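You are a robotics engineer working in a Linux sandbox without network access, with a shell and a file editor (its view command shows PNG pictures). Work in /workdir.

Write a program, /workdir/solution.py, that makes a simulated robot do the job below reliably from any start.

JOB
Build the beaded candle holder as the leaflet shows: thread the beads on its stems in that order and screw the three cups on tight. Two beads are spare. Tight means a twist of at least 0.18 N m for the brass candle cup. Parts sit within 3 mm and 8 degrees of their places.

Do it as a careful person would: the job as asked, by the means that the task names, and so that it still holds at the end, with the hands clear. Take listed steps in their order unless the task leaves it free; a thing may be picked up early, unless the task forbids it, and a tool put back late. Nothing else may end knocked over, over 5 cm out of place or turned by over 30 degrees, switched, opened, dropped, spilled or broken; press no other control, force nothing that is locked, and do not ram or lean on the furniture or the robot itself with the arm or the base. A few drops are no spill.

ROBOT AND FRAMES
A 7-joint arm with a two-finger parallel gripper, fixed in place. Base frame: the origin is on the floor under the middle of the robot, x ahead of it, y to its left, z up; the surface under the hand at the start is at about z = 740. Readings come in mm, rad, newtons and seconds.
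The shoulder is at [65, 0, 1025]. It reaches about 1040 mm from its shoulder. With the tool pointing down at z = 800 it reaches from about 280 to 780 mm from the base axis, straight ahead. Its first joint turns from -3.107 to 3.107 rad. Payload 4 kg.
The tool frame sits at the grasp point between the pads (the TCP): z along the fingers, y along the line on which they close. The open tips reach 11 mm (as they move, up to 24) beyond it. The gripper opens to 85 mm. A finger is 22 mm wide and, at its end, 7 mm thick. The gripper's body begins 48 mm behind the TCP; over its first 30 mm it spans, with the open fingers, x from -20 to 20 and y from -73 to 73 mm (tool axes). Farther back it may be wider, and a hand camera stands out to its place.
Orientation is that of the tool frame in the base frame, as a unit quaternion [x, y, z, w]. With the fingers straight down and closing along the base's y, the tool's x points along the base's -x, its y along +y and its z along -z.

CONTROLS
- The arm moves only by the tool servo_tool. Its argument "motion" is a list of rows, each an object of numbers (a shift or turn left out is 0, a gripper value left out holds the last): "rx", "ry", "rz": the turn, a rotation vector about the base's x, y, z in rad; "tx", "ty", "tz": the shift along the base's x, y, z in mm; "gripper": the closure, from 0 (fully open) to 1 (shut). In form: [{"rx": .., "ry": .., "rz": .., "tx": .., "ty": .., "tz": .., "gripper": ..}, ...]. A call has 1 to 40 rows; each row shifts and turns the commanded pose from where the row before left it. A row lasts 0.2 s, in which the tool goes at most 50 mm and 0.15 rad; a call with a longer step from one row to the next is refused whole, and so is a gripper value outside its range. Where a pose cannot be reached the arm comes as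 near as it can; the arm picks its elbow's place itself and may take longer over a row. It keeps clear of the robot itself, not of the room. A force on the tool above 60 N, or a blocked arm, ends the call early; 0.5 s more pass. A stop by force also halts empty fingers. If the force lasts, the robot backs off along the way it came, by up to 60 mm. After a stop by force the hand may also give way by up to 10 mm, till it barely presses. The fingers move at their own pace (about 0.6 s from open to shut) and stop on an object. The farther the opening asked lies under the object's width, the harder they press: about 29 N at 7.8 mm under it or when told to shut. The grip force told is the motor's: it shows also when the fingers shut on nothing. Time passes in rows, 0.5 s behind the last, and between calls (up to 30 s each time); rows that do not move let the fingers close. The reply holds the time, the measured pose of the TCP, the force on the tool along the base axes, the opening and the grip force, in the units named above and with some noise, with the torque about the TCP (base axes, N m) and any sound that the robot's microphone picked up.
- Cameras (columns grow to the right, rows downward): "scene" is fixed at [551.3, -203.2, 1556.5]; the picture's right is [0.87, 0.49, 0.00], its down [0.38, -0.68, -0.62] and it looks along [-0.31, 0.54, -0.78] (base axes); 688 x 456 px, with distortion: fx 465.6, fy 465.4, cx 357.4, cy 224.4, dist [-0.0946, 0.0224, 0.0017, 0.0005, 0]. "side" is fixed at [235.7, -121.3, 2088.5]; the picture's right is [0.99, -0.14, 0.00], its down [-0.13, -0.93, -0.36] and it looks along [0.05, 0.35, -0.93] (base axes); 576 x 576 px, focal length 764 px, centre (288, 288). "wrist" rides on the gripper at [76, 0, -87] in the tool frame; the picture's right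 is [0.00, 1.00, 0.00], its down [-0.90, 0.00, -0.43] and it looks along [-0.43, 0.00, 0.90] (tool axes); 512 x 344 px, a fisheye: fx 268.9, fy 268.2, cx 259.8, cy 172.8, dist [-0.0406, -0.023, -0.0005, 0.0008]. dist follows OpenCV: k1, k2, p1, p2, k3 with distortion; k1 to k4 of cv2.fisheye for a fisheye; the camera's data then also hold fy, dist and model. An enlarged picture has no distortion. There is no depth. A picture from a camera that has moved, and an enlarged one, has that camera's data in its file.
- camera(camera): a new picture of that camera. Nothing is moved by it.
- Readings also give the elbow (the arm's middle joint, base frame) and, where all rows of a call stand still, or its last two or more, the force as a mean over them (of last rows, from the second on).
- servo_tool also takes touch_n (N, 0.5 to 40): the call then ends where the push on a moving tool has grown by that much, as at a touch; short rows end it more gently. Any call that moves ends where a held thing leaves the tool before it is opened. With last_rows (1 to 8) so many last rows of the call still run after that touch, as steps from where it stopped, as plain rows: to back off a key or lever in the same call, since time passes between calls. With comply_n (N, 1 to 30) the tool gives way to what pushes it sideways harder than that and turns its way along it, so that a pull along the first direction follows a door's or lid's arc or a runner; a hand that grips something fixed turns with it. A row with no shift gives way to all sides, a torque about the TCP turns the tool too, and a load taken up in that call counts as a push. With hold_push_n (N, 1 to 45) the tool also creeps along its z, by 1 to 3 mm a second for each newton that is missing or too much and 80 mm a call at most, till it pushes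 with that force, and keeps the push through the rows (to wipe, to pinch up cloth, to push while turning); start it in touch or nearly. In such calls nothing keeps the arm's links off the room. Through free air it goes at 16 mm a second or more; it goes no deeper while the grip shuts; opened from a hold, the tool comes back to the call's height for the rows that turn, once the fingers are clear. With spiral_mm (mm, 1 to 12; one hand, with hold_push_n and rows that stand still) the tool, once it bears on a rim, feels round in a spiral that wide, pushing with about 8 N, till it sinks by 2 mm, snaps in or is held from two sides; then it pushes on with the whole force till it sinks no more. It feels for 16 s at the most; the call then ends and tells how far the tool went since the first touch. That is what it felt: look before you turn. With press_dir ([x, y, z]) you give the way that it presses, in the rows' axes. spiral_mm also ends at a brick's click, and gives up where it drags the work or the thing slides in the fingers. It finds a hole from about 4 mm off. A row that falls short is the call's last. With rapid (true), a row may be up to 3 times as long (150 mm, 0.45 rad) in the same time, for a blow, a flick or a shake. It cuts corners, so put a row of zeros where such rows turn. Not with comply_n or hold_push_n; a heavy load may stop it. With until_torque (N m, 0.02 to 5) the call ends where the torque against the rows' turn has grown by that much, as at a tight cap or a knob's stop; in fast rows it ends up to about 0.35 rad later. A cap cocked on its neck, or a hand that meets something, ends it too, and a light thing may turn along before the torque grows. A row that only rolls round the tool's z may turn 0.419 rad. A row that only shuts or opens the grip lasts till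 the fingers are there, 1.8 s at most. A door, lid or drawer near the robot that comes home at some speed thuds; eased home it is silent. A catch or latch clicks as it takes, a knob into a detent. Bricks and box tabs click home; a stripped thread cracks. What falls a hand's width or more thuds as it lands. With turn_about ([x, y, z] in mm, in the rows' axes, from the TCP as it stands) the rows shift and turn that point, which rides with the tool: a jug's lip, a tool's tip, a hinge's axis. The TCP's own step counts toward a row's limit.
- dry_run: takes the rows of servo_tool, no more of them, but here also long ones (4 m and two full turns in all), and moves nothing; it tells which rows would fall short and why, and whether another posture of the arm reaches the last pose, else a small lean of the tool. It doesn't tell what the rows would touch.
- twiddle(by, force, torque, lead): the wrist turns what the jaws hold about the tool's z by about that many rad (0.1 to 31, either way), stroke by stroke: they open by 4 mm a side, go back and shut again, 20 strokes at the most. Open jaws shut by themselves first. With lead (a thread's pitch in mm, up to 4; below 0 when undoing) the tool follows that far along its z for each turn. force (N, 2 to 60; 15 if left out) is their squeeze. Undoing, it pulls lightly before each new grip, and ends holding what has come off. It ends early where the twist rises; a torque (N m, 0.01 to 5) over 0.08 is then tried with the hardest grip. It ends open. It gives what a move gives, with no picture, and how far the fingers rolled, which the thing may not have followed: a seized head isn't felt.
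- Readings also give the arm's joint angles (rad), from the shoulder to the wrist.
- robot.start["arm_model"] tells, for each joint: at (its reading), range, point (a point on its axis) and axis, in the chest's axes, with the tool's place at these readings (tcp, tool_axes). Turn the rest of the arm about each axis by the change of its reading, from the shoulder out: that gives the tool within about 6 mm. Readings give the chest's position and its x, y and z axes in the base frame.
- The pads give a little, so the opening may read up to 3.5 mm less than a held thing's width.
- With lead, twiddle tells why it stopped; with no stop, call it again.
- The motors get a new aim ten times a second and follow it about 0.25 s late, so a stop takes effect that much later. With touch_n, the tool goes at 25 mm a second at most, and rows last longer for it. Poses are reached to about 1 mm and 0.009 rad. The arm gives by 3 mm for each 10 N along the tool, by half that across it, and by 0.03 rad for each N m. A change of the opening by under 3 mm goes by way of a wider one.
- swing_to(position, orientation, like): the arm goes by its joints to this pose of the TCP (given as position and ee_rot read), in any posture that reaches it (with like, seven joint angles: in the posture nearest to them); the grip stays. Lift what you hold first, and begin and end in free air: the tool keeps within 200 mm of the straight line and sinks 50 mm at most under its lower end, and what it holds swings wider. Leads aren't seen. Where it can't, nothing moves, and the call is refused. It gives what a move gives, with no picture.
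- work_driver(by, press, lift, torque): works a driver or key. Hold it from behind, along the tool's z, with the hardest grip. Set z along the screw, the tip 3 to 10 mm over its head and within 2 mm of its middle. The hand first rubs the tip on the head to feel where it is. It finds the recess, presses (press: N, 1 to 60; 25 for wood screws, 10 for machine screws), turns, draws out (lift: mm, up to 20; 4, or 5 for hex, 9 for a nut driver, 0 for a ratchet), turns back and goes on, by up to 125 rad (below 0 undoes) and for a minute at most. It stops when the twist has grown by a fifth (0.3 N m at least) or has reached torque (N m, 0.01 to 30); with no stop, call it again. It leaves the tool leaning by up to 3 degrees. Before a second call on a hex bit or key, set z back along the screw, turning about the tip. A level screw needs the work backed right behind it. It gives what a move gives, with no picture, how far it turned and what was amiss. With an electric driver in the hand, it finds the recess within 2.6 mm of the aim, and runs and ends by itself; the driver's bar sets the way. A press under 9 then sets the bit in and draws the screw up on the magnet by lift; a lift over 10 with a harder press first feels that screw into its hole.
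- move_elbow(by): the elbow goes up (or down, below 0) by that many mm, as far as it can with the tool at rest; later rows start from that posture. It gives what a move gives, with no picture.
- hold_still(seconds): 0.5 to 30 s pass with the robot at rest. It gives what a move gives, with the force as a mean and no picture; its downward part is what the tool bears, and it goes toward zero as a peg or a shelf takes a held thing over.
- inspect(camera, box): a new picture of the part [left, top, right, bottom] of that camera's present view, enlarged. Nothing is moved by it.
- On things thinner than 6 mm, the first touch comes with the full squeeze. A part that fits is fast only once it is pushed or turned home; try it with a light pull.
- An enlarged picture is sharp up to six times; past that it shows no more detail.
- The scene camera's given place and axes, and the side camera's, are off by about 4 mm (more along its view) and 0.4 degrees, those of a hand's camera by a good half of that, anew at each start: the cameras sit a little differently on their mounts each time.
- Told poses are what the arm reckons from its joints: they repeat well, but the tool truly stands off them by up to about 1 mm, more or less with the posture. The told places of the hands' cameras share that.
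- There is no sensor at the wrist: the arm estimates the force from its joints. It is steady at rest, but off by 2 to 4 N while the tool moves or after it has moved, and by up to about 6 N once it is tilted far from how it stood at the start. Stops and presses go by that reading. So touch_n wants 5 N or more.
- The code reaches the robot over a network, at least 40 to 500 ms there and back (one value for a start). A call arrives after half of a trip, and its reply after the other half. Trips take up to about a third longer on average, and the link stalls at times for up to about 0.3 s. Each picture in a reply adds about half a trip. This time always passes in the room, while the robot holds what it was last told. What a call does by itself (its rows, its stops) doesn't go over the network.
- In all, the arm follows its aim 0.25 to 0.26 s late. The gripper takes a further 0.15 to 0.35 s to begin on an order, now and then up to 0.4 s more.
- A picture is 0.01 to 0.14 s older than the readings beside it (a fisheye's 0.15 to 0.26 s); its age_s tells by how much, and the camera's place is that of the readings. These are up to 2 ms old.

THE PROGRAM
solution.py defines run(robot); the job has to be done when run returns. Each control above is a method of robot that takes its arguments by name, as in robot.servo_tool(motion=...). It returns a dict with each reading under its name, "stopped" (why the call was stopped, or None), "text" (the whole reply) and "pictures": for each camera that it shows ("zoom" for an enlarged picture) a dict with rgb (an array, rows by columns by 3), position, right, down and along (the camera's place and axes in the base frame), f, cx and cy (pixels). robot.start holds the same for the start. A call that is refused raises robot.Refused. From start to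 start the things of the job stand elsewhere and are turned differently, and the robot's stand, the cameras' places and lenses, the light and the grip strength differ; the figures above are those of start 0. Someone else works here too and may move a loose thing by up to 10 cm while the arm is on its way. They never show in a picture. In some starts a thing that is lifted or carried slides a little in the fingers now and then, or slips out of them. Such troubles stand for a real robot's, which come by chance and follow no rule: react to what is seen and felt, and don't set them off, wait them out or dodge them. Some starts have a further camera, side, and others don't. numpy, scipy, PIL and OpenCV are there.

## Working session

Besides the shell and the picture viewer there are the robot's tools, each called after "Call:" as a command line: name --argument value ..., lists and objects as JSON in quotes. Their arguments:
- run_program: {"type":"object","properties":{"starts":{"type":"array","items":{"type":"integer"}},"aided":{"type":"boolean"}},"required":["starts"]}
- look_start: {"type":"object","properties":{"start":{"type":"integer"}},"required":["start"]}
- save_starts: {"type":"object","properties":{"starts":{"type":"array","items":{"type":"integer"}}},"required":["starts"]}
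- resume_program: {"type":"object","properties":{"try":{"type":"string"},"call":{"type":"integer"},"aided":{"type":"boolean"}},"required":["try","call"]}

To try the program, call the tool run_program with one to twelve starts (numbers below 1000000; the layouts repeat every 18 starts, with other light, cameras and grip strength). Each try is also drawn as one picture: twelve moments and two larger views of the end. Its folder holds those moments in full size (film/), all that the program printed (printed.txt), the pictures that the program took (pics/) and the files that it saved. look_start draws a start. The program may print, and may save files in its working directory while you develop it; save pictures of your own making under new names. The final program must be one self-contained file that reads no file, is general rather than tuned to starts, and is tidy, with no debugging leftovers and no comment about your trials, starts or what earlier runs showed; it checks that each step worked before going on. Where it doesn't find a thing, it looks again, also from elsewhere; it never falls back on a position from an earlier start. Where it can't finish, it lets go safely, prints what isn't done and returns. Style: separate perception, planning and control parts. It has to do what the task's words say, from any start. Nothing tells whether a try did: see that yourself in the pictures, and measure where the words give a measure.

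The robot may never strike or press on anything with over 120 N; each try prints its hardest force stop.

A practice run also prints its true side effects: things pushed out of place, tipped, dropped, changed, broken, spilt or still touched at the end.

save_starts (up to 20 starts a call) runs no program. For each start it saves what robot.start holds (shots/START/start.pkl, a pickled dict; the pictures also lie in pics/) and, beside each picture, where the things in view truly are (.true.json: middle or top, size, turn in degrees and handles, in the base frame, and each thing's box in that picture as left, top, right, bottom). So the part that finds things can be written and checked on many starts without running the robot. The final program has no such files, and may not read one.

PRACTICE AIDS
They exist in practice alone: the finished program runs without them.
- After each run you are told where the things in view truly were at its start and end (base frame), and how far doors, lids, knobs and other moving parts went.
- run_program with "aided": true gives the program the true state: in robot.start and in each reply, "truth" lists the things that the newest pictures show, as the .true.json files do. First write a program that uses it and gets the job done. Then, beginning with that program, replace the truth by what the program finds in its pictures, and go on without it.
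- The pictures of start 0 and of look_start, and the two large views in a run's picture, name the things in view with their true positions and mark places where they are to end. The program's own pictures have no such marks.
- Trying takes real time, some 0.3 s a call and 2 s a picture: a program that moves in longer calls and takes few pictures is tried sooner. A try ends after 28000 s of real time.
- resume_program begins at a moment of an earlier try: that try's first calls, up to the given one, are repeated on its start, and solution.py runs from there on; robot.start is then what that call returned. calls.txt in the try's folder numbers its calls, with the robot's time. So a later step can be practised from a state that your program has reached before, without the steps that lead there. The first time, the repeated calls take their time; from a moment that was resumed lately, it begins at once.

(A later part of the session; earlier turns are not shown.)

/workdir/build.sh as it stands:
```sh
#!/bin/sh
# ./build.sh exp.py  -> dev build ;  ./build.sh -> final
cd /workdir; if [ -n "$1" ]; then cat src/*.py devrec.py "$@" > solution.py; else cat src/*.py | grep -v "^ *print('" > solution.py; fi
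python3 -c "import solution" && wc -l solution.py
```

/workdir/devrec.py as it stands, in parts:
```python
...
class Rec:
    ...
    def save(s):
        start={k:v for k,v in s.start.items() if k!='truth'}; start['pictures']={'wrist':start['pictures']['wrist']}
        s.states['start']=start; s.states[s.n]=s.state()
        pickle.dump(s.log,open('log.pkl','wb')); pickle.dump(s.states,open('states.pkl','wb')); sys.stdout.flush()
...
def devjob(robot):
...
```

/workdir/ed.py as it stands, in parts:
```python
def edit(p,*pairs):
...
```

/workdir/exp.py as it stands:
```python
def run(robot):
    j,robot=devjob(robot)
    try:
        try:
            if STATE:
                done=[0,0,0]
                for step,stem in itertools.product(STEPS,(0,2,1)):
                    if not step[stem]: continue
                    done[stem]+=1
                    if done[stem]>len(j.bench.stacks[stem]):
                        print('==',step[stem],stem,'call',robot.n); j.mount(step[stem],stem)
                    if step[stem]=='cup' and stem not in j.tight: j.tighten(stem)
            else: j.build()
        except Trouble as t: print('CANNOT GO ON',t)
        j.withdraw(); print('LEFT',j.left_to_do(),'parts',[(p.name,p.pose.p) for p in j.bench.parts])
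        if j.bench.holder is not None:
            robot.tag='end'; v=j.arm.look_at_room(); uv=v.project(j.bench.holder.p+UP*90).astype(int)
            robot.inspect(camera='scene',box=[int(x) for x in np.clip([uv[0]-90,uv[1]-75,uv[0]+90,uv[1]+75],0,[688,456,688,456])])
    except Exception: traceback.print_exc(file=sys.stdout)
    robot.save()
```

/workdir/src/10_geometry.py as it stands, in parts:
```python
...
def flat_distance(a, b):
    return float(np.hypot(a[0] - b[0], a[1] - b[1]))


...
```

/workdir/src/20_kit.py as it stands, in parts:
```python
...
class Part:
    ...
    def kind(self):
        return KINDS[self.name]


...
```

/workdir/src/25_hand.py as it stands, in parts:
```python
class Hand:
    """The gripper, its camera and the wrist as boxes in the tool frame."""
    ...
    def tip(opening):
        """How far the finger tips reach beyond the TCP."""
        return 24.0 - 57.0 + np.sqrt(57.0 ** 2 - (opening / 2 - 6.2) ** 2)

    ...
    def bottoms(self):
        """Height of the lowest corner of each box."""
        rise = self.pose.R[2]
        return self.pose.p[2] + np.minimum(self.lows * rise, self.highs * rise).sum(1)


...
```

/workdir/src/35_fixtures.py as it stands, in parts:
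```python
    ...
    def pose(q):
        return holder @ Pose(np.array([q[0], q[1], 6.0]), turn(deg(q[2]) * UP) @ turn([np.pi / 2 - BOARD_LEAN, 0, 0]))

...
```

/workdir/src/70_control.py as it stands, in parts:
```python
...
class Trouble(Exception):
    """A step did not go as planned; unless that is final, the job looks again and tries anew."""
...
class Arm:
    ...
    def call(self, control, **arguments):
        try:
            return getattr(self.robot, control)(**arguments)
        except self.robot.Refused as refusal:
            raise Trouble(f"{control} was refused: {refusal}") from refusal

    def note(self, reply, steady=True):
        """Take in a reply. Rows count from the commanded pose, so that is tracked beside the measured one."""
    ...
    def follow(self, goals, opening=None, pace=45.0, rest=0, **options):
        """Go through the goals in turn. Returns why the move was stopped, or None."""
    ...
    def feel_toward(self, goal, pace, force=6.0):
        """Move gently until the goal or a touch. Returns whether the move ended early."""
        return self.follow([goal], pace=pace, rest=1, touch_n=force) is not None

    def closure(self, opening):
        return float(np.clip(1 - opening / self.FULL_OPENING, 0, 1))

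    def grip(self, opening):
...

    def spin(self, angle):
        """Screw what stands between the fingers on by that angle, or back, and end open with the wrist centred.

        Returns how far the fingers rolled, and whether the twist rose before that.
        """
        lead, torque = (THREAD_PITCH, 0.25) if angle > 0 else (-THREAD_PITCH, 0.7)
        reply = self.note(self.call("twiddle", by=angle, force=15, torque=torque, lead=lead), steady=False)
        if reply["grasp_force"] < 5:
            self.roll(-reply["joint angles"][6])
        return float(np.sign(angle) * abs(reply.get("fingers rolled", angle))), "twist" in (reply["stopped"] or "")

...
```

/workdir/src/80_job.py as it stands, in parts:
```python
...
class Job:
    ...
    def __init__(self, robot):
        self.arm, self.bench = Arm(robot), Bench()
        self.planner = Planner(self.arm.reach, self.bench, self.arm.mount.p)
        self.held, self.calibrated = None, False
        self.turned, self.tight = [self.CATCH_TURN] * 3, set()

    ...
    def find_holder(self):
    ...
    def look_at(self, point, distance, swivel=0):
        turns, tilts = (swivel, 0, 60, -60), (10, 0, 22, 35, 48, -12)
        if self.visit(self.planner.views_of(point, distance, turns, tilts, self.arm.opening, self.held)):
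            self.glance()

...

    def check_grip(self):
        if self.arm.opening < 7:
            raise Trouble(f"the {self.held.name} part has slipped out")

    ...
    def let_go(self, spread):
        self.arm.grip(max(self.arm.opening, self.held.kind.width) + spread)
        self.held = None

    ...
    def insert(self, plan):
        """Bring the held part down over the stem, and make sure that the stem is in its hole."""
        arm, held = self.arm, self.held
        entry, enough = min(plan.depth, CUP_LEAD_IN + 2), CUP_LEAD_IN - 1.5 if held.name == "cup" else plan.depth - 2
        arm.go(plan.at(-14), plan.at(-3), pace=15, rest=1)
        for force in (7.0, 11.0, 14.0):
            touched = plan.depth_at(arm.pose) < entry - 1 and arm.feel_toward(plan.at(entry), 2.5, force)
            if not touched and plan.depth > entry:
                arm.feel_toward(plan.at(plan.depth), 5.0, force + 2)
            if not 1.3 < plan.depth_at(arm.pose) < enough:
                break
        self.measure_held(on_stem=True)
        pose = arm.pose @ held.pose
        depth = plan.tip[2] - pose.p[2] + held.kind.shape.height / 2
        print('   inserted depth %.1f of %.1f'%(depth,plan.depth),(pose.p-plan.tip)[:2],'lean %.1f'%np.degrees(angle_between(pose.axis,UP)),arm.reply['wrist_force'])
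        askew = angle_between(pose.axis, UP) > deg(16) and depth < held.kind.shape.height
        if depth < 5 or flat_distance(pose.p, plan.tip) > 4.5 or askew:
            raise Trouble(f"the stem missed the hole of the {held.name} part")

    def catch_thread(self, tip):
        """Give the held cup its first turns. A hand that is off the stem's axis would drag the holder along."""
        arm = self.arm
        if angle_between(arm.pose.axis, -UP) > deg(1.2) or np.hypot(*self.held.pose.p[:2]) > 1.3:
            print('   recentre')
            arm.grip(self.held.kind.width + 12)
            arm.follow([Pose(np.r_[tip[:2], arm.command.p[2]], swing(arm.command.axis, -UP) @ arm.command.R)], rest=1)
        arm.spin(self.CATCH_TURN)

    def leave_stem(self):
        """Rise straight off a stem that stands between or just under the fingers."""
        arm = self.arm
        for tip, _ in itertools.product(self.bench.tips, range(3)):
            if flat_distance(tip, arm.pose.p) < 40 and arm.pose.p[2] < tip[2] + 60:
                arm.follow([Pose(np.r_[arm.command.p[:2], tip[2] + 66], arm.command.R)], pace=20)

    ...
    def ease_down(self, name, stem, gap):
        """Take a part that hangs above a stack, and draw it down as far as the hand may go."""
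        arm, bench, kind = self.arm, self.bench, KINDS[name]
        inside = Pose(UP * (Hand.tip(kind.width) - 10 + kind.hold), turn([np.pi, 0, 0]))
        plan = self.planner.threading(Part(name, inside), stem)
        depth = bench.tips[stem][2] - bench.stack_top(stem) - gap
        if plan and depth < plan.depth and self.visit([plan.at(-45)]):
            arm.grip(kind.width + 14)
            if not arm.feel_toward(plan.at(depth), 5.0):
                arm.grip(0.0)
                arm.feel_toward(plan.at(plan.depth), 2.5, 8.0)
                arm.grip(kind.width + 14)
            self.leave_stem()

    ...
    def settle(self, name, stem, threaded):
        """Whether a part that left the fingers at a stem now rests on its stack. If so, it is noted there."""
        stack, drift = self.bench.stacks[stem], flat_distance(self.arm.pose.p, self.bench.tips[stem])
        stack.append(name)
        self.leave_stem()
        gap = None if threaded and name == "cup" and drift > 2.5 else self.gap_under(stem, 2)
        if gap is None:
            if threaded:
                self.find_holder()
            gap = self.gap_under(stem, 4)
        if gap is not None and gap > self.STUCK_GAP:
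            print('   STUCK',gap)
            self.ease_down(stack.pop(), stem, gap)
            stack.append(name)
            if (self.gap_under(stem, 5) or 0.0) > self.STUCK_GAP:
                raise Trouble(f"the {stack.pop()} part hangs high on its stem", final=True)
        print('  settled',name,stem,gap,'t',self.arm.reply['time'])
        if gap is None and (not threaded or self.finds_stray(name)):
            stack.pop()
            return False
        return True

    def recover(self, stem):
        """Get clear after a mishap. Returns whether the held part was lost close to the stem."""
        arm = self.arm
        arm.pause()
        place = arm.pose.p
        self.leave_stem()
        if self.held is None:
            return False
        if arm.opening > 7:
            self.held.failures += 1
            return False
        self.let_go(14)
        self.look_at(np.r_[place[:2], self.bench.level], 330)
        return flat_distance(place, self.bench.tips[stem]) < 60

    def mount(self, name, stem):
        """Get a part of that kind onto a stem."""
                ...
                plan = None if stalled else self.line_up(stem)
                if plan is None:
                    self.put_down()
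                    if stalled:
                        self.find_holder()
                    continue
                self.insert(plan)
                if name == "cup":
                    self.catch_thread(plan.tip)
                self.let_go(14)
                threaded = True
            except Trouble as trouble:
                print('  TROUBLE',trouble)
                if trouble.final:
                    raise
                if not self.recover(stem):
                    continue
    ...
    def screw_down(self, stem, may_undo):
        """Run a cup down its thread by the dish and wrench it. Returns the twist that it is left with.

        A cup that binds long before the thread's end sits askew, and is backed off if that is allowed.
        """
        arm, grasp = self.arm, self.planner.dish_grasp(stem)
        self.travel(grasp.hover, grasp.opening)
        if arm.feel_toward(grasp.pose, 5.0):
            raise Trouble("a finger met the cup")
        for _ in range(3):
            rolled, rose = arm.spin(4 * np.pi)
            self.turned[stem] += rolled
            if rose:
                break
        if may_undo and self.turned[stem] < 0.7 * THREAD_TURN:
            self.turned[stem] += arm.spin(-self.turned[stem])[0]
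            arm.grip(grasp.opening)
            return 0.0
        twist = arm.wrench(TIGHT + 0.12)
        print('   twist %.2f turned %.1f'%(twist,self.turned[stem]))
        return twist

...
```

Call:
resume_program --try "036_start104" --call 497

```text
start 104: the program ran to its end; ended at 1135 s after 1 calls; force stops 1, the hardest at 60 N; side effects: candle cup1 is still touched; picture: runs/041_start104/film.png
truly, at the start (base frame, mm): orange bicone bead middle [509.0, 500.0, 751.0], turned -7.0 degrees; white disc bead middle [142.0, 433.0, 745.0], turned -46.0 degrees; blue round bead middle [231.0, 817.0, 753.0], turned 126.0 degrees; teal wheel bead middle [209.0, 719.0, 753.0], turned 22.0 degrees; red barrel bead middle [298.0, 634.0, 754.0], turned -22.0 degrees; black drum bead middle [16.0, 744.0, 755.0], turned 71.0 degrees; white disc bead middle [383.0, 137.0, 745.0], turned 63.0 degrees; red barrel bead middle [43.0, 473.0, 754.0], turned 41.0 degrees; teal wheel bead middle [682.0, 292.0, 748.0], turned -84.0 degrees; orange bicone bead middle [11.0, 580.0, 751.0], turned 108.0 degrees; blue round bead middle [53.0, 707.0, 756.0], turned 126.0 degrees; orange bicone bead middle [453.0, 408.0, 756.0], turned 82.0 degrees; white disc bead middle [288.0, 329.0, 745.0], turned -157.0 degrees; blue round bead middle [177.0, 342.0, 751.0], turned 34.0 degrees; teal wheel bead middle [482.0, 96.0, 748.0], turned -149.0 degrees; red barrel bead middle [374.0, 291.0, 759.0], turned -97.0 degrees
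truly, at the end (base frame, mm): orange bicone bead middle [297.0, 509.0, 855.0], turned -11.0 degrees; white disc bead middle [357.0, 449.0, 798.0], turned -79.0 degrees; blue round bead middle [297.0, 509.0, 878.0], turned 45.0 degrees; teal wheel bead middle [297.0, 509.0, 836.0], turned -11.0 degrees; red barrel bead middle [297.0, 509.0, 814.0], turned -49.0 degrees; black drum bead middle [297.0, 509.0, 780.0], turned 22.0 degrees; white disc bead middle [297.0, 509.0, 795.0], turned 81.0 degrees; red barrel bead middle [237.0, 570.0, 856.0], turned -9.0 degrees; teal wheel bead middle [357.0, 449.0, 834.0], turned -66.0 degrees; orange bicone bead middle [357.0, 449.0, 781.0], turned 55.0 degrees; blue round bead middle [357.0, 449.0, 814.0], turned 77.0 degrees; orange bicone bead middle [237.0, 569.0, 781.0], turned 77.0 degrees; white disc bead middle [238.0, 569.0, 798.0], turned -171.0 degrees; blue round bead middle [237.0, 569.0, 814.0], turned 12.0 degrees; teal wheel bead middle [237.0, 570.0, 834.0], turned -119.0 degrees; red barrel bead middle [357.0, 448.0, 856.0], turned -98.0 degrees
A 1135.3 [266.4, 506.8, 929.7] [1.759, 1.038, 1.431, 1.269, -0.995, 1.648, 0.143] 45.2 [-0.03, -0.12, 0.04] 3.822 7 the force on the tool passed its limit at 60 N (the readings are from after the stop); the commanded pose is now the measured one
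```

```bash
cd /workdir && cat > solution.py <<'E'
import numpy as np
def run(robot):
    def show(r,tag): print(tag,r['time'],r['position'],r['joint angles'],r['opening'],r['moment'],r.get('fingers rolled'),r.get('strokes'),r['stopped'])
    r=robot.twiddle(by=3.3,force=15,torque=0.25,lead=0.7); show(r,'A')
    r=robot.servo_tool(motion=[{'rz':0.3}]*8); show(r,'back')
    for i in range(4):
        r=robot.servo_tool(motion=[{'gripper':1-23.5/85}]); print(r['opening'],r['grasp_force'])
        r=robot.servo_tool(motion=[{'rz':-0.2,'tz':-0.022}]*12,until_torque=0.2); show(r,'fw')
        r=robot.servo_tool(motion=[{'gripper':1-40/85}]+[{'rz':0.3}]*8); show(r,'back')
E
```

```text
(no output)
```

Call:
resume_program --try "036_start104" --call 497

```text
start 104: the program ran to its end; ended at 1146 s after 14 calls; force stops 0; side effects: none; picture: runs/042_start104/film.png
truly, at the start (base frame, mm): orange bicone bead middle [509.0, 500.0, 751.0], turned -7.0 degrees; white disc bead middle [142.0, 433.0, 745.0], turned -46.0 degrees; blue round bead middle [231.0, 817.0, 753.0], turned 126.0 degrees; teal wheel bead middle [209.0, 719.0, 753.0], turned 22.0 degrees; red barrel bead middle [298.0, 634.0, 754.0], turned -22.0 degrees; black drum bead middle [16.0, 744.0, 755.0], turned 71.0 degrees; white disc bead middle [383.0, 137.0, 745.0], turned 63.0 degrees; red barrel bead middle [43.0, 473.0, 754.0], turned 41.0 degrees; teal wheel bead middle [682.0, 292.0, 748.0], turned -84.0 degrees; orange bicone bead middle [11.0, 580.0, 751.0], turned 108.0 degrees; blue round bead middle [53.0, 707.0, 756.0], turned 126.0 degrees; orange bicone bead middle [453.0, 408.0, 756.0], turned 82.0 degrees; white disc bead middle [288.0, 329.0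, 745.0], turned -157.0 degrees; blue round bead middle [177.0, 342.0, 751.0], turned 34.0 degrees; teal wheel bead middle [482.0, 96.0, 748.0], turned -149.0 degrees; red barrel bead middle [374.0, 291.0, 759.0], turned -97.0 degrees
truly, at the end (base frame, mm): orange bicone bead middle [297.0, 509.0, 855.0], turned -11.0 degrees; white disc bead middle [357.0, 449.0, 798.0], turned -79.0 degrees; blue round bead middle [297.0, 509.0, 878.0], turned 45.0 degrees; teal wheel bead middle [298.0, 509.0, 836.0], turned -11.0 degrees; red barrel bead middle [298.0, 509.0, 814.0], turned -49.0 degrees; black drum bead middle [297.0, 509.0, 780.0], turned 22.0 degrees; white disc bead middle [297.0, 509.0, 795.0], turned 81.0 degrees; red barrel bead middle [238.0, 570.0, 856.0], turned -9.0 degrees; teal wheel bead middle [358.0, 449.0, 834.0], turned -66.0 degrees; orange bicone bead middle [358.0, 449.0, 781.0], turned 55.0 degrees; blue round bead middle [358.0, 449.0, 814.0], turned 77.0 degrees; orange bicone bead middle [237.0, 569.0, 781.0], turned 77.0 degrees; white disc bead middle [238.0, 569.0, 798.0], turned -171.0 degrees; blue round bead middle [237.0, 569.0, 814.0], turned 12.0 degrees; teal wheel bead middle [237.0, 570.0, 834.0], turned -119.0 degrees; red barrel bead middle [358.0, 448.0, 856.0], turned -98.0 degrees
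A 1107.8 [297.4, 508.6, 933.9] [1.03, 0.688, -0.192, 1.246, 0.127, 1.208, -0.579] 41.6 [0.06, 0.35, 0.09] 3.299 3 None
back 1110.8 [297.1, 508.7, 933.8] [0.627, 1.023, -1.285, 1.199, 0.951, 1.539, 1.309] 41.6 [0.03, -0.2, 0.09] None None None
28.1 16.6
fw 1114.8 [297.5, 509.2, 933.7] [0.67, 0.904, -1.033, 1.215, 0.745, 1.401, 0.192] 28.1 [0.13, -0.04, 0.11] None None stopped in row 7: the torque grew by the amount asked; the commanded pose is now the measured one
back 1118.5 [297.1, 508.9, 934.1] [0.616, 1.119, -1.468, 1.196, 1.11, 1.655, 2.414] 40.3 [-0.05, 0.05, 0.14] None None None
27.7 14.3
fw 1123.0 [298.0, 508.5, 933.8] [0.658, 0.92, -1.073, 1.213, 0.773, 1.419, 0.175] 27.7 [-0.22, 0.08, 0.15] None None None
back 1126.7 [297.9, 509.4, 932.9] [0.614, 1.129, -1.482, 1.196, 1.124, 1.662, 2.409] 39.9 [0.05, 0.02, 0.13] None None None
27.7 14.3
fw 1132.8 [297.6, 508.7, 934.2] [0.654, 0.93, -1.096, 1.211, 0.794, 1.431, 0.159] 27.1 [0.09, -0.13, 0.2] None None stopped in row 12: the torque grew by the amount asked; the commanded pose is now the measured one
back 1136.3 [298.0, 508.6, 934.0] [0.611, 1.14, -1.508, 1.201, 1.145, 1.676, 2.393] 39.6 [0.05, 0.02, 0.17] None None None
28.1 16.8
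fw 1141.6 [297.8, 508.3, 933.4] [0.644, 0.941, -1.121, 1.216, 0.813, 1.436, 0.148] 28.1 [0.01, 0.01, -0.01] None None None
back 1146.0 [297.8, 508.2, 934.6] [0.614, 1.15, -1.529, 1.196, 1.162, 1.696, 2.381] 40.3 [-0.09, 0.04, 0.1] None None None
```

```bash
cd /workdir && cat > solution.py <<'E'
import numpy as np
from scipy.spatial.transform import Rotation as Ro
def run(robot):
    R0=Ro.from_quat(robot.start['ee_rot']); p0=np.array(robot.start['position'])
    def show(r,tag): print(tag,r['time'],r['position'],r['joint angles'],r['opening'],r.get('fingers rolled'),r.get('strokes'),r['stopped'])
    def home(r):
        a=-0.5-r['joint angles'][6]
        for k in range(3):
            d=(R0*Ro.from_quat(r['ee_rot']).inv()).as_rotvec()
            if k==0 and a*d[2]<0 and abs(a)>1.5: d=np.array([0,0,d[2]+np.sign(a)*2*np.pi])
            n=int(np.linalg.norm(d)/0.14)+2; s=(p0-r['position'])/n
            if np.linalg.norm(d)<0.02 and k: break
            r=robot.servo_tool(motion=[dict(rx=d[0]/n,ry=d[1]/n,rz=d[2]/n,tx=s[0],ty=s[1],tz=s[2])]*n)
        if r['elbow'][2]<1325: r=robot.move_elbow(by=1345-r['elbow'][2])
        return r
    r=home(robot.twiddle(by=7.85,force=15,torque=0.07,lead=0.7)); out=[]
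    for i in range(36):
        tq=(0.25,0.08)[i%2]
        j=r['joint angles']
        r=robot.twiddle(by=7.85,force=15,torque=tq,lead=0.7); out.append((tq,j[2],r['strokes'],round(r['fingers rolled'],1),round(r['joint angles'][2],1)))
        if r['stopped']: show(r,tq)
        if np.linalg.norm(p0-r['position'])>8: break
        by=r['fingers rolled']; r=home(r)
        r=robot.twiddle(by=-by,force=15,torque=0.25,lead=-0.7)
        if r['stopped']: show(r,'undo')
        if np.linalg.norm(p0-r['position'])>8: break
        if r['grasp_force']>5: r=robot.servo_tool(motion=[{'gripper':0.5}])
        r=home(r)
    print(out[::2]); print(out[1::2])
E
```

```text
(no output)
```

Call:
resume_program --try "036_start104" --call 497

```text
start 104: the program ran to its end; ended at 4181 s after 147 calls; force stops 0; side effects: none; picture: runs/043_start104/film.png
truly, at the start (base frame, mm): orange bicone bead middle [509.0, 500.0, 751.0], turned -7.0 degrees; white disc bead middle [142.0, 433.0, 745.0], turned -46.0 degrees; blue round bead middle [231.0, 817.0, 753.0], turned 126.0 degrees; teal wheel bead middle [209.0, 719.0, 753.0], turned 22.0 degrees; red barrel bead middle [298.0, 634.0, 754.0], turned -22.0 degrees; black drum bead middle [16.0, 744.0, 755.0], turned 71.0 degrees; white disc bead middle [383.0, 137.0, 745.0], turned 63.0 degrees; red barrel bead middle [43.0, 473.0, 754.0], turned 41.0 degrees; teal wheel bead middle [682.0, 292.0, 748.0], turned -84.0 degrees; orange bicone bead middle [11.0, 580.0, 751.0], turned 108.0 degrees; blue round bead middle [53.0, 707.0, 756.0], turned 126.0 degrees; orange bicone bead middle [453.0, 408.0, 756.0], turned 82.0 degrees; white disc bead middle [288.0, 329.0, 745.0], turned -157.0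 degrees; blue round bead middle [177.0, 342.0, 751.0], turned 34.0 degrees; teal wheel bead middle [482.0, 96.0, 748.0], turned -149.0 degrees; red barrel bead middle [374.0, 291.0, 759.0], turned -97.0 degrees
truly, at the end (base frame, mm): orange bicone bead middle [297.0, 509.0, 855.0], turned -11.0 degrees; white disc bead middle [357.0, 449.0, 798.0], turned -79.0 degrees; blue round bead middle [297.0, 510.0, 878.0], turned 45.0 degrees; teal wheel bead middle [298.0, 509.0, 836.0], turned -11.0 degrees; red barrel bead middle [298.0, 509.0, 814.0], turned -49.0 degrees; black drum bead middle [297.0, 509.0, 780.0], turned 22.0 degrees; white disc bead middle [297.0, 509.0, 795.0], turned 81.0 degrees; red barrel bead middle [238.0, 570.0, 856.0], turned -8.0 degrees; teal wheel bead middle [358.0, 449.0, 834.0], turned -65.0 degrees; orange bicone bead middle [358.0, 449.0, 781.0], turned 55.0 degrees; blue round bead middle [358.0, 449.0, 814.0], turned 77.0 degrees; orange bicone bead middle [237.0, 569.0, 781.0], turned 78.0 degrees; white disc bead middle [238.0, 570.0, 798.0], turned -170.0 degrees; blue round bead middle [238.0, 569.0, 814.0], turned 12.0 degrees; teal wheel bead middle [238.0, 570.0, 834.0], turned -119.0 degrees; red barrel bead middle [358.0, 449.0, 856.0], turned -97.0 degrees
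[(0.25, 0.497, 4, 7.9, 0.4), (0.25, -0.127, 4, 7.9, 0.2), (0.25, -0.143, 4, 7.9, 0.2), (0.25, -0.143, 4, 7.9, 0.2), (0.25, -0.147, 4, 7.9, 0.2), (0.25, -0.143, 4, 7.9, 0.2), (0.25, -0.145, 4, 7.9, 0.2), (0.25, -0.143, 4, 7.9, 0.2), (0.25, -0.145, 4, 7.9, 0.2), (0.25, -0.143, 4, 7.9, 0.2), (0.25, -0.143, 4, 7.9, 0.2), (0.25, -0.145, 4, 7.9, 0.2), (0.25, -0.145, 4, 7.9, 0.2), (0.25, -0.141, 4, 7.9, 0.2), (0.25, -0.145, 4, 7.9, 0.2), (0.25, -0.145, 4, 7.9, 0.2), (0.25, -0.145, 4, 7.9, 0.2), (0.25, -0.145, 4, 7.9, 0.2)]
[(0.08, -0.058, 4, 7.9, 0.2), (0.08, -0.143, 4, 7.9, 0.2), (0.08, -0.145, 4, 7.9, 0.2), (0.08, -0.145, 4, 7.9, 0.2), (0.08, -0.145, 4, 7.9, 0.2), (0.08, -0.143, 4, 7.9, 0.2), (0.08, -0.145, 4, 7.9, 0.2), (0.08, -0.143, 4, 7.9, 0.2), (0.08, -0.145, 4, 7.9, 0.2), (0.08, -0.143, 4, 7.9, 0.2), (0.08, -0.141, 4, 7.9, 0.2), (0.08, -0.145, 4, 7.9, 0.2), (0.08, -0.145, 4, 7.9, 0.2), (0.08, -0.145, 4, 7.9, 0.2), (0.08, -0.147, 4, 7.9, 0.2), (0.08, -0.143, 4, 7.9, 0.2), (0.08, -0.143, 4, 7.9, 0.2), (0.08, -0.145, 4, 7.9, 0.2)]
```

```bash
cd /workdir && cat src/55_planner.py | sed -n 1,260p; grep -h '   grip ' runs/03[36]_*/log.txt | awk '{print $2}' | sort -n | uniq -c | tr '\n' ';'
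```

```text
@dataclass
class Grasp:
    pose: Pose
    width: float
    opening: float
    cost: float = 0.0

    @property
    def hover(self):
        return self.pose.shifted(-50 * self.pose.axis)


@dataclass
class Threading:
    """The tool's axes that hold a part upright over a stem, and how deep the stem may enter before it is let go."""
    axes: np.ndarray
    held: Part
    tip: np.ndarray
    depth: float = 0.0
    cost: float = 0.0

    def at(self, depth):
        """The tool's pose when the tip is so far inside the part."""
        middle = self.tip + UP * (self.held.kind.shape.height / 2 - depth)
        return Pose(middle - self.axes @ self.held.pose.p, self.axes)

    def depth_at(self, tool):
        return float(self.at(0).p[2] - tool.p[2])

    def viewing(self, camera):
        """A pose beside the tip, from which the camera (given in the tool frame) sees both tip and part."""
        shape, outward = self.held.kind.shape, heading(azimuth_of(self.axes[:, 1]) + np.pi / 2)
        sight = self.axes @ (self.held.pose.p - camera)
        lean = np.arctan2(sight @ outward, -sight[2])
        back = (self.held.kind.ball + 9) / np.cos(lean) + (14 + shape.height / 2) * np.tan(lean)
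        return self.at(-14).shifted(-outward * float(np.clip(back, 8, 45)))


class Planner:
    """Chooses poses and paths that the arm reaches and that keep the hand off everything on the bench."""
    TILTS = np.radians([0, 3, 6, 10, -6, -12, 15, 21, -20, 28, 36, 43, 50])
    LYING_TILTS = np.radians([0, 20, 30, 40, 48, 55, -20, -30, -36, -42])
    MARGIN = 14.0

    def __init__(self, reach, bench, camera):
        self.reach, self.bench, self.camera = reach, bench, camera

    def clearance(self, pose, opening, balls, held=None):
        """The gap between the hand, forearm and held part, and the balls; for the hand's body also the table."""
        hand = Hand(pose, opening)
        gap = hand.bottoms()[4:].min() - self.bench.level - MAT
        near = balls[np.linalg.norm(balls[:, :3] - (pose.p - 150 * pose.axis), axis=1) < 270]
        if len(near):
            gap = min(gap, (hand.distances(near[:, :3]) - near[:, 3]).min())
            if held:
                gaps = np.linalg.norm(near[:, :3] - pose.to_world(held.pose.p), axis=1) - near[:, 3] - held.kind.ball
                gap = min(gap, gaps.min())
        if len(balls):
            wrist = pose.p - self.reach.hand * pose.axis
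            forearm = self.reach.elbow(pose) - wrist
            share = np.clip((balls[:, :3] - wrist) @ forearm / (forearm @ forearm), 0, 1)
            gaps = np.linalg.norm(balls[:, :3] - wrist - share[:, None] * forearm, axis=1) - balls[:, 3] - 65
            gap = min(gap, gaps.min())
        return float(gap)

    def is_free(self, pose, opening=85.0, held=None):
        return self.reach.spare(pose) > 4 and self.clearance(pose, opening, self.bench.balls(), held) > self.MARGIN

    def route(self, start, goal, opening, held=None):
        """The poses to go through, ending with the goal, or None. The wrist straightens only if need be."""
        return self._route(start, goal, opening, held, Reach.MIN_BEND) or self._route(start, goal, opening, held, 0.0)

    def _route(self, start, goal, opening, held, least_bend):
        balls = self.bench.balls()
        ends = [(pose, self.clearance(pose, opening, balls, held), min(0, self.reach.spare(pose)))
                for pose in (start, goal)]
        checked = {}

        def allowed(pose):
            away = [np.linalg.norm(pose.p - end.p) for end, _, _ in ends]
            margin = min(self.MARGIN, *(gap - 2.5 + 0.15 * d for d, (_, gap, _) in zip(away, ends)))
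            slack = min(0, *(spare - 3 + 0.05 * d for d, (_, _, spare) in zip(away, ends)))
            return self.reach.spare(pose, least_bend) >= slack and self.clearance(pose, opening, balls, held) >= margin

        def open_way(a, b):
            if (id(a), id(b)) not in checked:
                at, length, angle = self.reach.between(a, b)
                shares = np.linspace(0, 1, int(max(length / 10, angle / 0.07)) + 2)
                checked[id(a), id(b)] = all(allowed(at(s)) for s in np.r_[shares[::4], shares])
            return checked[id(a), id(b)]

        def exits(pose):
            lifts = [UP * (self.bench.level + height - pose.p[2]) for height in (130, 190, 250, 340)]
            moves = [lift for lift in lifts if lift[2] > 10] + [-pose.axis * back for back in (40, 120, 220)]
            return [[]] + [[pose.shifted(move)] for move in moves]

        hubs = [[]] + [[self.lookout(self.reach.bearing(pose.p), radius, height)]
                       for pose in (start, goal) for radius, height in ((520, 250), (470, 360))]
        hubs += [hubs[1] + hubs[3], hubs[2] + hubs[4]]
        paths = [a + hub + b + [goal] for a, hub, b in itertools.product(exits(start), hubs, exits(goal))]
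        paths.sort(key=lambda path: sum(np.linalg.norm(a.p - b.p) + 70 for a, b in zip([start] + path, path)))
        return next((path for path in paths if all(open_way(a, b) for a, b in zip([start] + path, path))), None)

    def lookout(self, bearing, radius, height, tilt=0.0):
        place = self.reach.shoulder + heading(bearing) * radius
        return Pose(np.r_[place[:2], self.bench.level + height], tool_axes(bearing, tilt))

    def views_of(self, point, distance, turns, tilts, opening=85.0, held=None):
        """Free poses that have the point so far from the camera, a little above the middle of the picture."""
        ahead = self.camera + distance * heading(0) * -np.sin(deg(17)) + distance * UP * np.cos(deg(17))
        for swivel, tilt in itertools.product(turns, tilts):
            axes = tool_axes(self.reach.bearing(point) + deg(swivel), deg(tilt))
            pose = Pose(point - axes @ ahead, axes)
            if self.is_free(pose, opening, held):
                yield pose

    @staticmethod
    def favourite(part):
        """The side from which to come at a part; it changes after each failure."""
        return deg((0, 50, -50, 95, -95)[part.failures % 5])

    def _pinch(self, axes, contact, width, floors):
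        """The tool's pose that has the contact well inside the pads and the finger tips above the floors."""
        tip = Hand.tip(width)
        spots = grid(np.arange(-7, 8.0), [0.0])[0, :, None] + UP * (tip - np.arange(1.0, 17.5, 0.5))[:, None]
        corners = np.array([(x, y * (width / 2 + 9), tip) for x in (-11, 11) for y in (-1, 1)])
        free = np.ones(spots.shape[:2], bool)
        for point, normal in floors:
            free &= (contact - point) @ normal - spots @ (axes.T @ normal) + (corners @ (axes.T @ normal)).min() >= 1.9
        if not free.any():
            return None, 0.0
        inset = tip - spots[..., 2]
        hold = np.where(free, 1 / (1.6 / (11 - np.abs(spots[..., 0])) + 1 / inset) - 0.08 * np.abs(spots[..., 0]), -9)
        best = np.unravel_index(hold.argmax(), hold.shape)
        return Pose(contact - axes @ spots[best], axes), float(hold[best])

    def _pinches(self, part):
        """Ways to take a part between the pads, before any look at the things around it."""
        kind, pose = part.kind, part.pose
        bearing, table = self.reach.bearing(pose.p), (UP * self.bench.level, UP)
        if pose.axis[2] > np.cos(deg(35)):
            floors = [table, (pose.to_world(UP * kind.floor), pose.axis)]
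            ways = [(swing(UP, pose.axis) @ tool_axes(bearing + swivel, tilt), kind.hold, kind.width)
                    for swivel in np.radians(np.arange(-135, 136, 15)) for tilt in self.TILTS]
        else:
            floors = [table, (pose.p - UP * kind.shape.reach(pose, -UP), UP)]
            if part.name == "cup":
                floors.append((pose.to_world(UP * kind.floor), pose.axis))
            along = azimuth_of(pose.axis)
            ways = [(tool_axes(along + swivel, tilt), kind.hold, kind.width)
                    for swivel in np.radians([0, 180, 8, -8, 172, -172]) for tilt in self.LYING_TILTS]
            if part.name != "cup" and abs(pose.axis[2]) < 0.3:
                ways += [(tool_axes(along + swivel, tilt), 0.0, kind.shape.height)
                         for swivel in (np.pi / 2, -np.pi / 2) for tilt in self.TILTS]
        for axes, hold, width in ways:
            tool, firmness = self._pinch(axes, pose.to_world(UP * hold), width, floors)
            if tool and min(self.reach.spare(tool), self.reach.spare(tool.shifted(-50 * tool.axis))) > 3:
                swivel = abs(self.reach.facing(tool) - bearing - self.favourite(part))
                yield Grasp(tool, width, width + 16, swivel / deg(50) + angle_between(tool.axis, -UP) / deg(12)
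                            + max(0.0, 2.5 - firmness) + max(0.0, 15 - self.reach.spare(tool)) / 5)

    def grasp(self, part, stem, present=None):
        """The best way to take a part that is to go on a stem; a hand that is already `present` is rather kept."""
        balls, best, onward = self.bench.balls(without=part), None, {}
        grasps = list(self._pinches(part))
        if present:
            for grasp in grasps:
                grasp.cost += min(1.0, Rotation.from_matrix(present.R.T @ grasp.pose.R).magnitude() / deg(12))
        for grasp in sorted(grasps, key=lambda grasp: grasp.cost):
            if best and grasp.cost >= best.cost:
                break
            way = [grasp.pose.shifted(-back * grasp.pose.axis) for back in (0, 12, 25, 50)]
            for spread in (16, 10):
                gap = min(self.clearance(pose, grasp.width + spread, balls) for pose in way)
                if gap > 5:
                    break
            if gap < 1:
                continue
            held = Part(part.name, upended(part.name, grasp.pose.inverse() @ part.pose))
            key = tuple(np.round(held.pose.axis, 1))
            if key not in onward:
                threading = self.threading(held, stem)
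                onward[key] = threading.cost if threading else 7 + self.landing_cost(held)
            grasp.opening = grasp.width + spread
            grasp.cost += onward[key] + max(0.0, 12 - gap) ** 2 / 12 + (16 - spread) / 6
            if best is None or grasp.cost < best.cost:
                best = grasp
        return best

    def threading(self, held, stem):
        """How to bring a held part down a stem, or None if it lies too askew in the fingers."""
        axis, shape, tip = held.pose.axis, held.kind.shape, self.bench.tips[stem]
        tilt = np.arctan2(axis[0], -axis[2])
        if held.name == "cup":
            if angle_between(axis, -UP) > deg(4) or np.hypot(*held.pose.p[:2]) > 2.5:
                return None
        elif not deg(-44) < tilt < deg(57) or abs(axis[1]) > np.sin(deg(18)):
            return None
        top, balls = self.bench.stack_top(stem), self.bench.balls()
        on_stem = np.linalg.norm(balls[:, :2] - tip[:2], axis=1) < 1
        balls = balls[~(on_stem & (balls[:, 3] > 5) & (balls[:, 2] > top - 30))]
        opening, best = held.kind.width + 14, None
        for away, swivel in sorted((abs(s - self.favourite(held)), s) for s in np.radians(np.arange(-120, 121, 15))):
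            cost = away / deg(60) + max(0.0, -tilt - deg(15)) / deg(8) + max(0.0, tilt - deg(35)) / deg(10)
            if best and cost >= best.cost:
                break
            axes = tool_axes(azimuth_of(self.bench.holder.R[:, 1]) + swivel, tilt)
            plan = Threading(swing(axes @ axis, UP) @ axes, held, tip)
            lowest = Hand(plan.at(0), held.kind.width).bottoms()[:2].min()
            deepest = CUP_LEAD_IN + 2 if held.name == "cup" else min(52.0, tip[2] - top - 2, lowest - top - 2)
            viewing = plan.viewing(self.camera)
            gap = min(self.clearance(pose, opening, balls) for pose in (viewing, plan.at(0)))
            for depth in np.linspace(deepest / 6, deepest, 6):
                deeper = self.clearance(plan.at(depth), opening, balls)
                if deeper < 4:
                    break
                plan.depth, gap = float(depth), min(gap, deeper)
            spare = min(self.reach.spare(pose) for pose in (viewing, plan.at(-45), plan.at(plan.depth)))
            if gap < 4 or spare < 3 or plan.depth < min(deepest - 0.1, shape.height + 2):
                continue
            plan.cost = cost + (deepest - plan.depth) / 15 + max(0.0, 10 - gap) / 4 + max(0.0, 15 - spare) / 8
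            if best is None or plan.cost < best.cost:
                best = plan
        return best

    def dish_grasp(self, stem):
        """The pads on the rim of a cup's dish, where they have the longest lever."""
        cup, width = self.bench.seat(stem).p, 2 * KINDS["cup"].shape.radius
        return Grasp(Pose(cup + UP * (Hand.tip(width) - 11.2), tool_axes(self.reach.bearing(cup))), width, width + 16)

    @staticmethod
    def _landing(held):
        """The tool's tilt for putting a held part down, and by how much the part then misses standing upright."""
        axis = held.pose.axis
        tilt = float(np.clip(np.arctan2(axis[0], -axis[2]), deg(-40), deg(54)))
        return tilt, angle_between(tool_axes(0, tilt) @ axis, UP)

    def landing_cost(self, held):
        tilt, askew = self._landing(held)
        return 25.0 if askew > deg(20) else abs(tilt) / deg(40) + askew / deg(3)

    def landing(self, held, present):
        """The tool's pose that stands a held part on a bare spot, else lays it there pointing at the robot."""
        tilt, askew = self._landing(held)
        standing = askew < deg(32 if held.name == "cup" else 22) or abs(tilt) < deg(30) and askew < deg(40)
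        balls, options = self.bench.balls(), []
        for spot, swivel in itertools.product(self.bench.spots.values(), np.radians(np.arange(-135, 136, 22.5))):
            bearing = self.reach.bearing(spot)
            axes = tool_axes(bearing + swivel, tilt if standing else 0.0)
            axis = axes @ held.pose.axis
            if standing:
                axes = swing(axis, unit(UP + heading(azimuth_of(axes[:, 0])) * (axis @ heading(azimuth_of(axes[:, 0])))
                                        * (abs(tilt) > deg(39)))) @ axes
            elif held.name != "cup":
                axes = swing(axis, unit(axis * [1, 1, 0])) @ axes
            part = Pose(np.zeros(3), axes @ held.pose.R)
            pose = Pose(spot + UP * held.kind.shape.reach(part, -UP) - axes @ held.pose.p, axes)
            pose = pose.shifted(UP * max(0.0, spot[2] + 1 - Hand(pose, held.kind.width).bottoms().min()))
      4 0.0;      1 21.7;      1 22.2;      6 22.3;     28 22.4;      2 22.5;      5 22.6;     13 22.8;      1 22.9;      1 25.1;      2 25.5;      6 25.6;      1 25.7;      8 26.0;      4 26.1;      2 26.2;      3 26.3;     37 26.4;     14 26.5;      4 26.6;     10 26.7;     22 26.8;     21 26.9;     10 27.2;      3 27.3;      1 27.4;     13 27.5;     12 27.6;      5 27.7;      3 27.8;      6 27.9;      2 28.0;      6 28.1;      1 28.2;      1 29.0;      7 29.1;      8 29.2;      5 29.3;      3 29.4;      2 29.5;     57 29.6;      6 29.7;      9 29.9;     15 30.0;      5 30.1;
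```

```bash
cd /workdir && cp -r src src_v1 && cat ed.py && python3 - <<'E'
from ed import edit
edit('src/70_control.py',
('''        """Move gently until the goal or a touch. Returns whether the move ended early."""
        return self.follow([goal], pace=pace, rest=1, touch_n=force) is not None
''','''        """Move gently until the goal or a touch. Returns whether the move ended early."""
        stopped = self.follow([goal], pace=pace, rest=1, touch_n=force)
        if "left the tool" in (stopped or ""):
            raise Trouble(stopped)
        return stopped is not None
'''),
('''    def spin(self, angle):''','''    def spin(self, angle, torque):'''),
('''        lead, torque = (THREAD_PITCH, 0.25) if angle > 0 else (-THREAD_PITCH, 0.7)
        reply = self.note(self.call("twiddle", by=angle, force=15, torque=torque, lead=lead), steady=False)
''','''        start, lead = self.pose.p, THREAD_PITCH if angle > 0 else -THREAD_PITCH
        reply = self.note(self.call("twiddle", by=angle, force=15, torque=torque, lead=lead), steady=False)
        if flat_distance(start, self.pose.p) > 8:
            raise Trouble("the hand has strayed from the cup")
'''))
edit('src/80_job.py',
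('''[self.CATCH_TURN] * 3, set()''','''[0.0] * 3, set()'''),
('''    def check_grip(self):
        if self.arm.opening < 7:
''','''    def holds_part(self):
        """Whether the part is still between the pads. At a stem, fingers that shut further may pinch the stem."""
        arm = self.arm
        if any(flat_distance(tip, arm.pose.p) < 30 and arm.pose.p[2] < tip[2] + 45 for tip in self.bench.tips):
            return abs(arm.opening - self.held.kind.width) < 4
        return arm.opening > 7

    def check_grip(self):
        if not self.holds_part():
'''),
('''                arm.feel_toward(plan.at(plan.depth), 5.0, force + 2)
            if not 1.3''','''                arm.feel_toward(plan.at(plan.depth), 5.0, force + 2)
            self.check_grip()
            if not 1.3'''),
('''    def catch_thread(self, tip):
        """Give the held cup its first turns.''','''    def catch_thread(self, stem, tip):
        """Give the held cup its first turns, gently.'''),
('''        arm.spin(self.CATCH_TURN)
''','''        self.turned[stem] = 0.0
        with contextlib.suppress(Trouble):
            for _ in range(3):
                if self.turned[stem] < self.CATCH_TURN - 2:
                    self.turned[stem] += arm.spin(self.CATCH_TURN - self.turned[stem], 0.08)[0]
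'''),
('''            if threaded:
                self.find_holder()
            gap''','''            self.find_holder()
            gap'''),
(('''        place = arm.pose.p
        self.leave_stem()''','''        self.look_at(np.r_[place[:2], self.bench.level], 330)'''),
'''        place, lost = arm.pose.p, self.held is not None and not self.holds_part()
        if lost:
            self.let_go(14)
        elif self.held:
            self.held.failures += 1
        self.leave_stem()
        if lost:
    '''),
('''        return flat_distance(place, self.bench.tips[stem]) < 60''','''        return lost and flat_distance(place, self.bench.tips[stem]) < 60'''),
('''self.catch_thread(plan.tip)''','''self.catch_thread(stem, plan.tip)'''),
('''arm.spin(4 * np.pi)''','''arm.spin(4 * np.pi, 0.25)'''),
('''arm.spin(-self.turned[stem])[0]''','''arm.spin(-self.turned[stem], 0.7)[0]'''),
)
E
grep -n -A18 'def recover' src/80_job.py; grep -n -A16 'def catch_thread' src/80_job.py
```

```text
def edit(p,*pairs):
    s=open(p).read()
    for a,b in pairs:
        if isinstance(a,tuple):
            i=s.index(a[0]); k=s.index(a[1],i) if a[1] else len(s); s=s[:i]+b+s[k:]
        else:
            assert s.count(a)==1,(p,a,s.count(a)); s=s.replace(a,b)
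    open(p,'w').write(s)
392:    def recover(self, stem):
393-        """Get clear after a mishap. Returns whether the held part was lost close to the stem."""
394-        arm = self.arm
395-        arm.pause()
396-        place, lost = arm.pose.p, self.held is not None and not self.holds_part()
397-        if lost:
398-            self.let_go(14)
399-        elif self.held:
400-            self.held.failures += 1
401-        self.leave_stem()
402-        if lost:
403-            self.look_at(np.r_[place[:2], self.bench.level], 330)
404-        return lost and flat_distance(place, self.bench.tips[stem]) < 60
405-
406-    def mount(self, name, stem):
407-        """Get a part of that kind onto a stem."""
408-        for _ in range(self.ATTEMPTS):
409-            threaded = False
410-            try:
317:    def catch_thread(self, stem, tip):
318-        """Give the held cup its first turns, gently. A hand that is off the stem's axis would drag the holder along."""
319-        arm = self.arm
320-        if angle_between(arm.pose.axis, -UP) > deg(1.2) or np.hypot(*self.held.pose.p[:2]) > 1.3:
321-            print('   recentre')
322-            arm.grip(self.held.kind.width + 12)
323-            arm.follow([Pose(np.r_[tip[:2], arm.command.p[2]], swing(arm.command.axis, -UP) @ arm.command.R)], rest=1)
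324-        self.turned[stem] = 0.0
325-        with contextlib.suppress(Trouble):
326-            for _ in range(3):
327-                if self.turned[stem] < self.CATCH_TURN - 2:
328-                    self.turned[stem] += arm.spin(self.CATCH_TURN - self.turned[stem], 0.08)[0]
329-
330-    def leave_stem(self):
331-        """Rise straight off a stem that stands between or just under the fingers."""
332-        arm = self.arm
333-        for tip, _ in itertools.product(self.bench.tips, range(3)):
```

```bash
cd /workdir && python3 - <<'E'
from ed import edit
edit('src/80_job.py',
('''        arm = self.arm
        if any(flat_distance(tip, arm.pose.p) < 30 and arm.pose.p[2] < tip[2] + 45 for tip in self.bench.tips):
''','''        arm = self.arm
        lowest = Hand(arm.pose, arm.opening).bottoms().min()
        if any(flat_distance(tip, arm.pose.p) < 30 and lowest < tip[2] + 5 for tip in self.bench.tips):
'''),
('''                arm.feel_toward(plan.at(plan.depth), 2.5, 8.0)
''','''                arm.follow([plan.at(plan.depth)], pace=2.5, rest=1, touch_n=8.0)
'''))
E
cat src/25_hand.py | head -70; python3 mkstate.py runs/036_start86 113; ./build.sh state.py exp.py; cp solution.py /tmp/full.py; cat > exp2.py <<'E'
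def run(robot):
    j,robot=devjob(robot)
    try:
        a=j.arm; print(a.opening,a.pose.p,j.held and j.held.pose.p)
        real=j.line_up
        def once(stem):
            j.line_up=real; raise Trouble('resumed after the slip')
        j.line_up=once
        j.mount('white',0); j.mount('white',2); print(j.bench.stacks)
    except Exception: traceback.print_exc(file=sys.stdout)
    robot.save()
E
python3 mkstate.py runs/036_start86 114; ./build.sh state.py exp2.py
```

```text
class Hand:
    """The gripper, its camera and the wrist as boxes in the tool frame."""

    def __init__(self, pose, opening):
        self.pose = pose
        half, tip = opening / 2, self.tip(opening)
        finger = [(11, half, half + 7.5, tip - 38, tip),
                  (11, half, half + 13, tip - 38, tip - 17),
                  (13.5, half + 4, half + 22, tip - 46, tip - 29),
                  (19.5, half - 3, min(half + 36, 73), tip - 62, tip - 40),
                  (19.5, 7, min(half + 56, 73), -95, tip - 58)]
        boxes = [(-x, x, *sorted((side * y0, side * y1)), z0, z1) for x, y0, y1, z0, z1 in finger for side in (-1, 1)]
        self.fingers = len(boxes)
        boxes += [(-20, 20, -40, 40, -80, -48),
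                  (-39, 39, -43, 43, -140, -78),
                  (-47, 47, -47, 47, -360, -135),
                  (-58, -30, -22, 22, -138, -80),
                  (62, 104, -16, 16, -122, -79),
                  (30, 98, -47, 47, -195, -115)]
        boxes = np.array(boxes, float).reshape(-1, 3, 2)
        self.lows, self.highs = boxes[..., 0], boxes[..., 1]

    @staticmethod
    def tip(opening):
        """How far the finger tips reach beyond the TCP."""
        return 24.0 - 57.0 + np.sqrt(57.0 ** 2 - (opening / 2 - 6.2) ** 2)

    def hides(self, eye, points, margin=0.7):
        """Whether a finger lies between the eye and each point."""
        start, ray = self.pose.to_local(eye), (points - eye) @ self.pose.R + 1e-9
        hidden = np.zeros(points.shape[:-1], bool)
        for low, high in zip(self.lows[:self.fingers + 1] - margin, self.highs[:self.fingers + 1] + margin):
            a, b = (low - start) / ray, (high - start) / ray
            enter, leave = np.minimum(a, b).max(-1), np.maximum(a, b).min(-1)
            hidden |= (enter < leave) & (enter < 1) & (leave > 0)
        return hidden

    def distances(self, points):
        """Distance from each point to the hand."""
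        local = self.pose.to_local(points)[:, None]
        return np.linalg.norm(np.maximum(np.maximum(self.lows - local, local - self.highs), 0), axis=-1).min(1)

    def wireframes(self, margin):
        """Points on and in each box that the hand camera can see."""
        shares = np.array(list(itertools.product(np.linspace(0, 1, 4), repeat=3)))
        return [self.pose.to_world(low - margin + shares * (high - low + 2 * margin))
                for low, high in zip(self.lows[:self.fingers + 2], self.highs[:self.fingers + 2])]

    def bottoms(self):
        """Height of the lowest corner of each box."""
        rise = self.pose.R[2]
        return self.pose.p[2] + np.minimum(self.lows * rise, self.highs * rise).sum(1)


def tool_axes(azimuth, tilt=0.0):
    """Fingers down with the camera toward `azimuth`; a positive tilt leans the tips that way too."""
    z = heading(azimuth) * np.sin(tilt) - UP * np.cos(tilt)
    x = heading(azimuth) * np.cos(tilt) + UP * np.sin(tilt)
    return np.column_stack([x, np.cross(z, x), z])
[['orange'], ['black'], ['orange']] ['blue', 'teal', 'green', 'pink', 'blue', 'red', 'white', 'white', 'cup', 'white', 'red', 'blue', 'orange', 'white', 'red', 'cup', 'teal', 'cup', 'teal'] ('white', (array([ 0.65,  0.78, 22.96]), array([[ 0.57,  0.82,  0.01],
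       [ 0.82, -0.57,  0.  ],
       [ 0.01,  0.  , -1.  ]])))
2108 solution.py
[['orange'], ['black'], ['orange']] ['blue', 'teal', 'green', 'pink', 'blue', 'red', 'white', 'white', 'cup', 'white', 'red', 'blue', 'orange', 'white', 'red', 'cup', 'teal', 'cup', 'teal'] ('white', (array([ 0.65,  0.78, 22.96]), array([[ 0.57,  0.82,  0.01],
       [ 0.82, -0.57,  0.  ],
       [ 0.01,  0.  , -1.  ]])))
2099 solution.py
```

Call:
resume_program --try "036_start86" --call 114

```text
start 86: the program ran to its end; ended at 279 s after 26 calls; force stops 0; side effects: none; picture: runs/044_start86/film.png
truly, at the start (base frame, mm): orange bicone bead middle [509.0, 500.0, 751.0], turned -7.0 degrees; white disc bead middle [142.0, 433.0, 745.0], turned -46.0 degrees; blue round bead middle [231.0, 817.0, 753.0], turned 126.0 degrees; teal wheel bead middle [209.0, 719.0, 753.0], turned 22.0 degrees; red barrel bead middle [298.0, 634.0, 754.0], turned -22.0 degrees; black drum bead middle [16.0, 744.0, 755.0], turned 71.0 degrees; white disc bead middle [383.0, 137.0, 745.0], turned 63.0 degrees; red barrel bead middle [43.0, 473.0, 754.0], turned 41.0 degrees; teal wheel bead middle [682.0, 292.0, 748.0], turned -84.0 degrees; orange bicone bead middle [11.0, 580.0, 751.0], turned 108.0 degrees; blue round bead middle [53.0, 707.0, 756.0], turned 126.0 degrees; orange bicone bead middle [453.0, 408.0, 756.0], turned 82.0 degrees; white disc bead middle [288.0, 329.0, 745.0], turned -157.0 degrees; blue round bead middle [177.0, 342.0, 751.0], turned 34.0 degrees; teal wheel bead middle [482.0, 96.0, 748.0], turned -149.0 degrees; red barrel bead middle [374.0, 291.0, 759.0], turned -97.0 degrees
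truly, at the end (base frame, mm): orange bicone bead middle [509.0, 500.0, 751.0], turned -7.0 degrees; white disc bead middle [357.0, 449.0, 798.0], turned -77.0 degrees; blue round bead middle [231.0, 817.0, 753.0], turned 126.0 degrees; teal wheel bead middle [209.0, 719.0, 753.0], turned 22.0 degrees; red barrel bead middle [298.0, 634.0, 754.0], turned -22.0 degrees; black drum bead middle [297.0, 509.0, 780.0], turned 23.0 degrees; white disc bead middle [383.0, 137.0, 745.0], turned 63.0 degrees; red barrel bead middle [43.0, 473.0, 754.0], turned 41.0 degrees; teal wheel bead middle [682.0, 292.0, 748.0], turned -84.0 degrees; orange bicone bead middle [357.0, 449.0, 781.0], turned 53.0 degrees; blue round bead middle [53.0, 707.0, 756.0], turned 126.0 degrees; orange bicone bead middle [237.0, 568.0, 781.0], turned 76.0 degrees; white disc bead middle [237.0, 569.0, 798.0], turned -172.0 degrees; blue round bead middle [177.0, 342.0, 751.0], turned 34.0 degrees; teal wheel bead middle [482.0, 96.0, 748.0], turned -149.0 degrees; red barrel bead middle [372.0, 292.0, 759.0], turned -97.0 degrees
```

```bash
cd /workdir && cat runs/044_start86/log.txt | cut -c1-160 | head -20; ./build.sh exp.py
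```

```text
14.8 [233.20 571.90 893.30] [ 0.65  0.78 22.96]
  TROUBLE resumed after the slip
   stack white [-0.07  0.13  2.43] along 0.4 sup 0.70 hole 0.28
  settled white 0 2.429564750855555 t 244.5
   loose white [143.16 433.05 746.82] tilt 1 sup 0.81 hole 0.80 share 1.00 height 1.7
   grasp cost 0.3 tilt 0 swivel 0
   grip 29.7 30.9 [-0.52  0.33 -0.62]
   held [ 0.04  0.52 18.97] [ 0.01  0.00 -1.00] moved 0.9 1deg sup 0.81 hole 0.83 share 0.90
   held [ 0.50  0.40 18.77] [ 0.01  0.00 -1.00] moved 0.5 0deg sup 0.80 hole 0.79 share 0.89
   tip [ 0.27 -0.24 -0.00] sup 0.73 share 1.00 tilt 1 depth 52
   held [ 1.06  0.50 18.50] [ 0.00  0.00 -1.00] moved 0.6 0deg sup 0.69 hole 0.20 share 0.90
   inserted depth 52.0 of 52.0 [0.19 0.40] lean 0.0 [-0.6, -1.0, 0.6]
   stack white [-0.16  0.22  2.83] along 0.3 sup 0.73 hole 0.46
  settled white 2 2.8265143646768367 t 278.4
(['orange', 'white'], ['black'], ['orange', 'white'])
2107 solution.py
```

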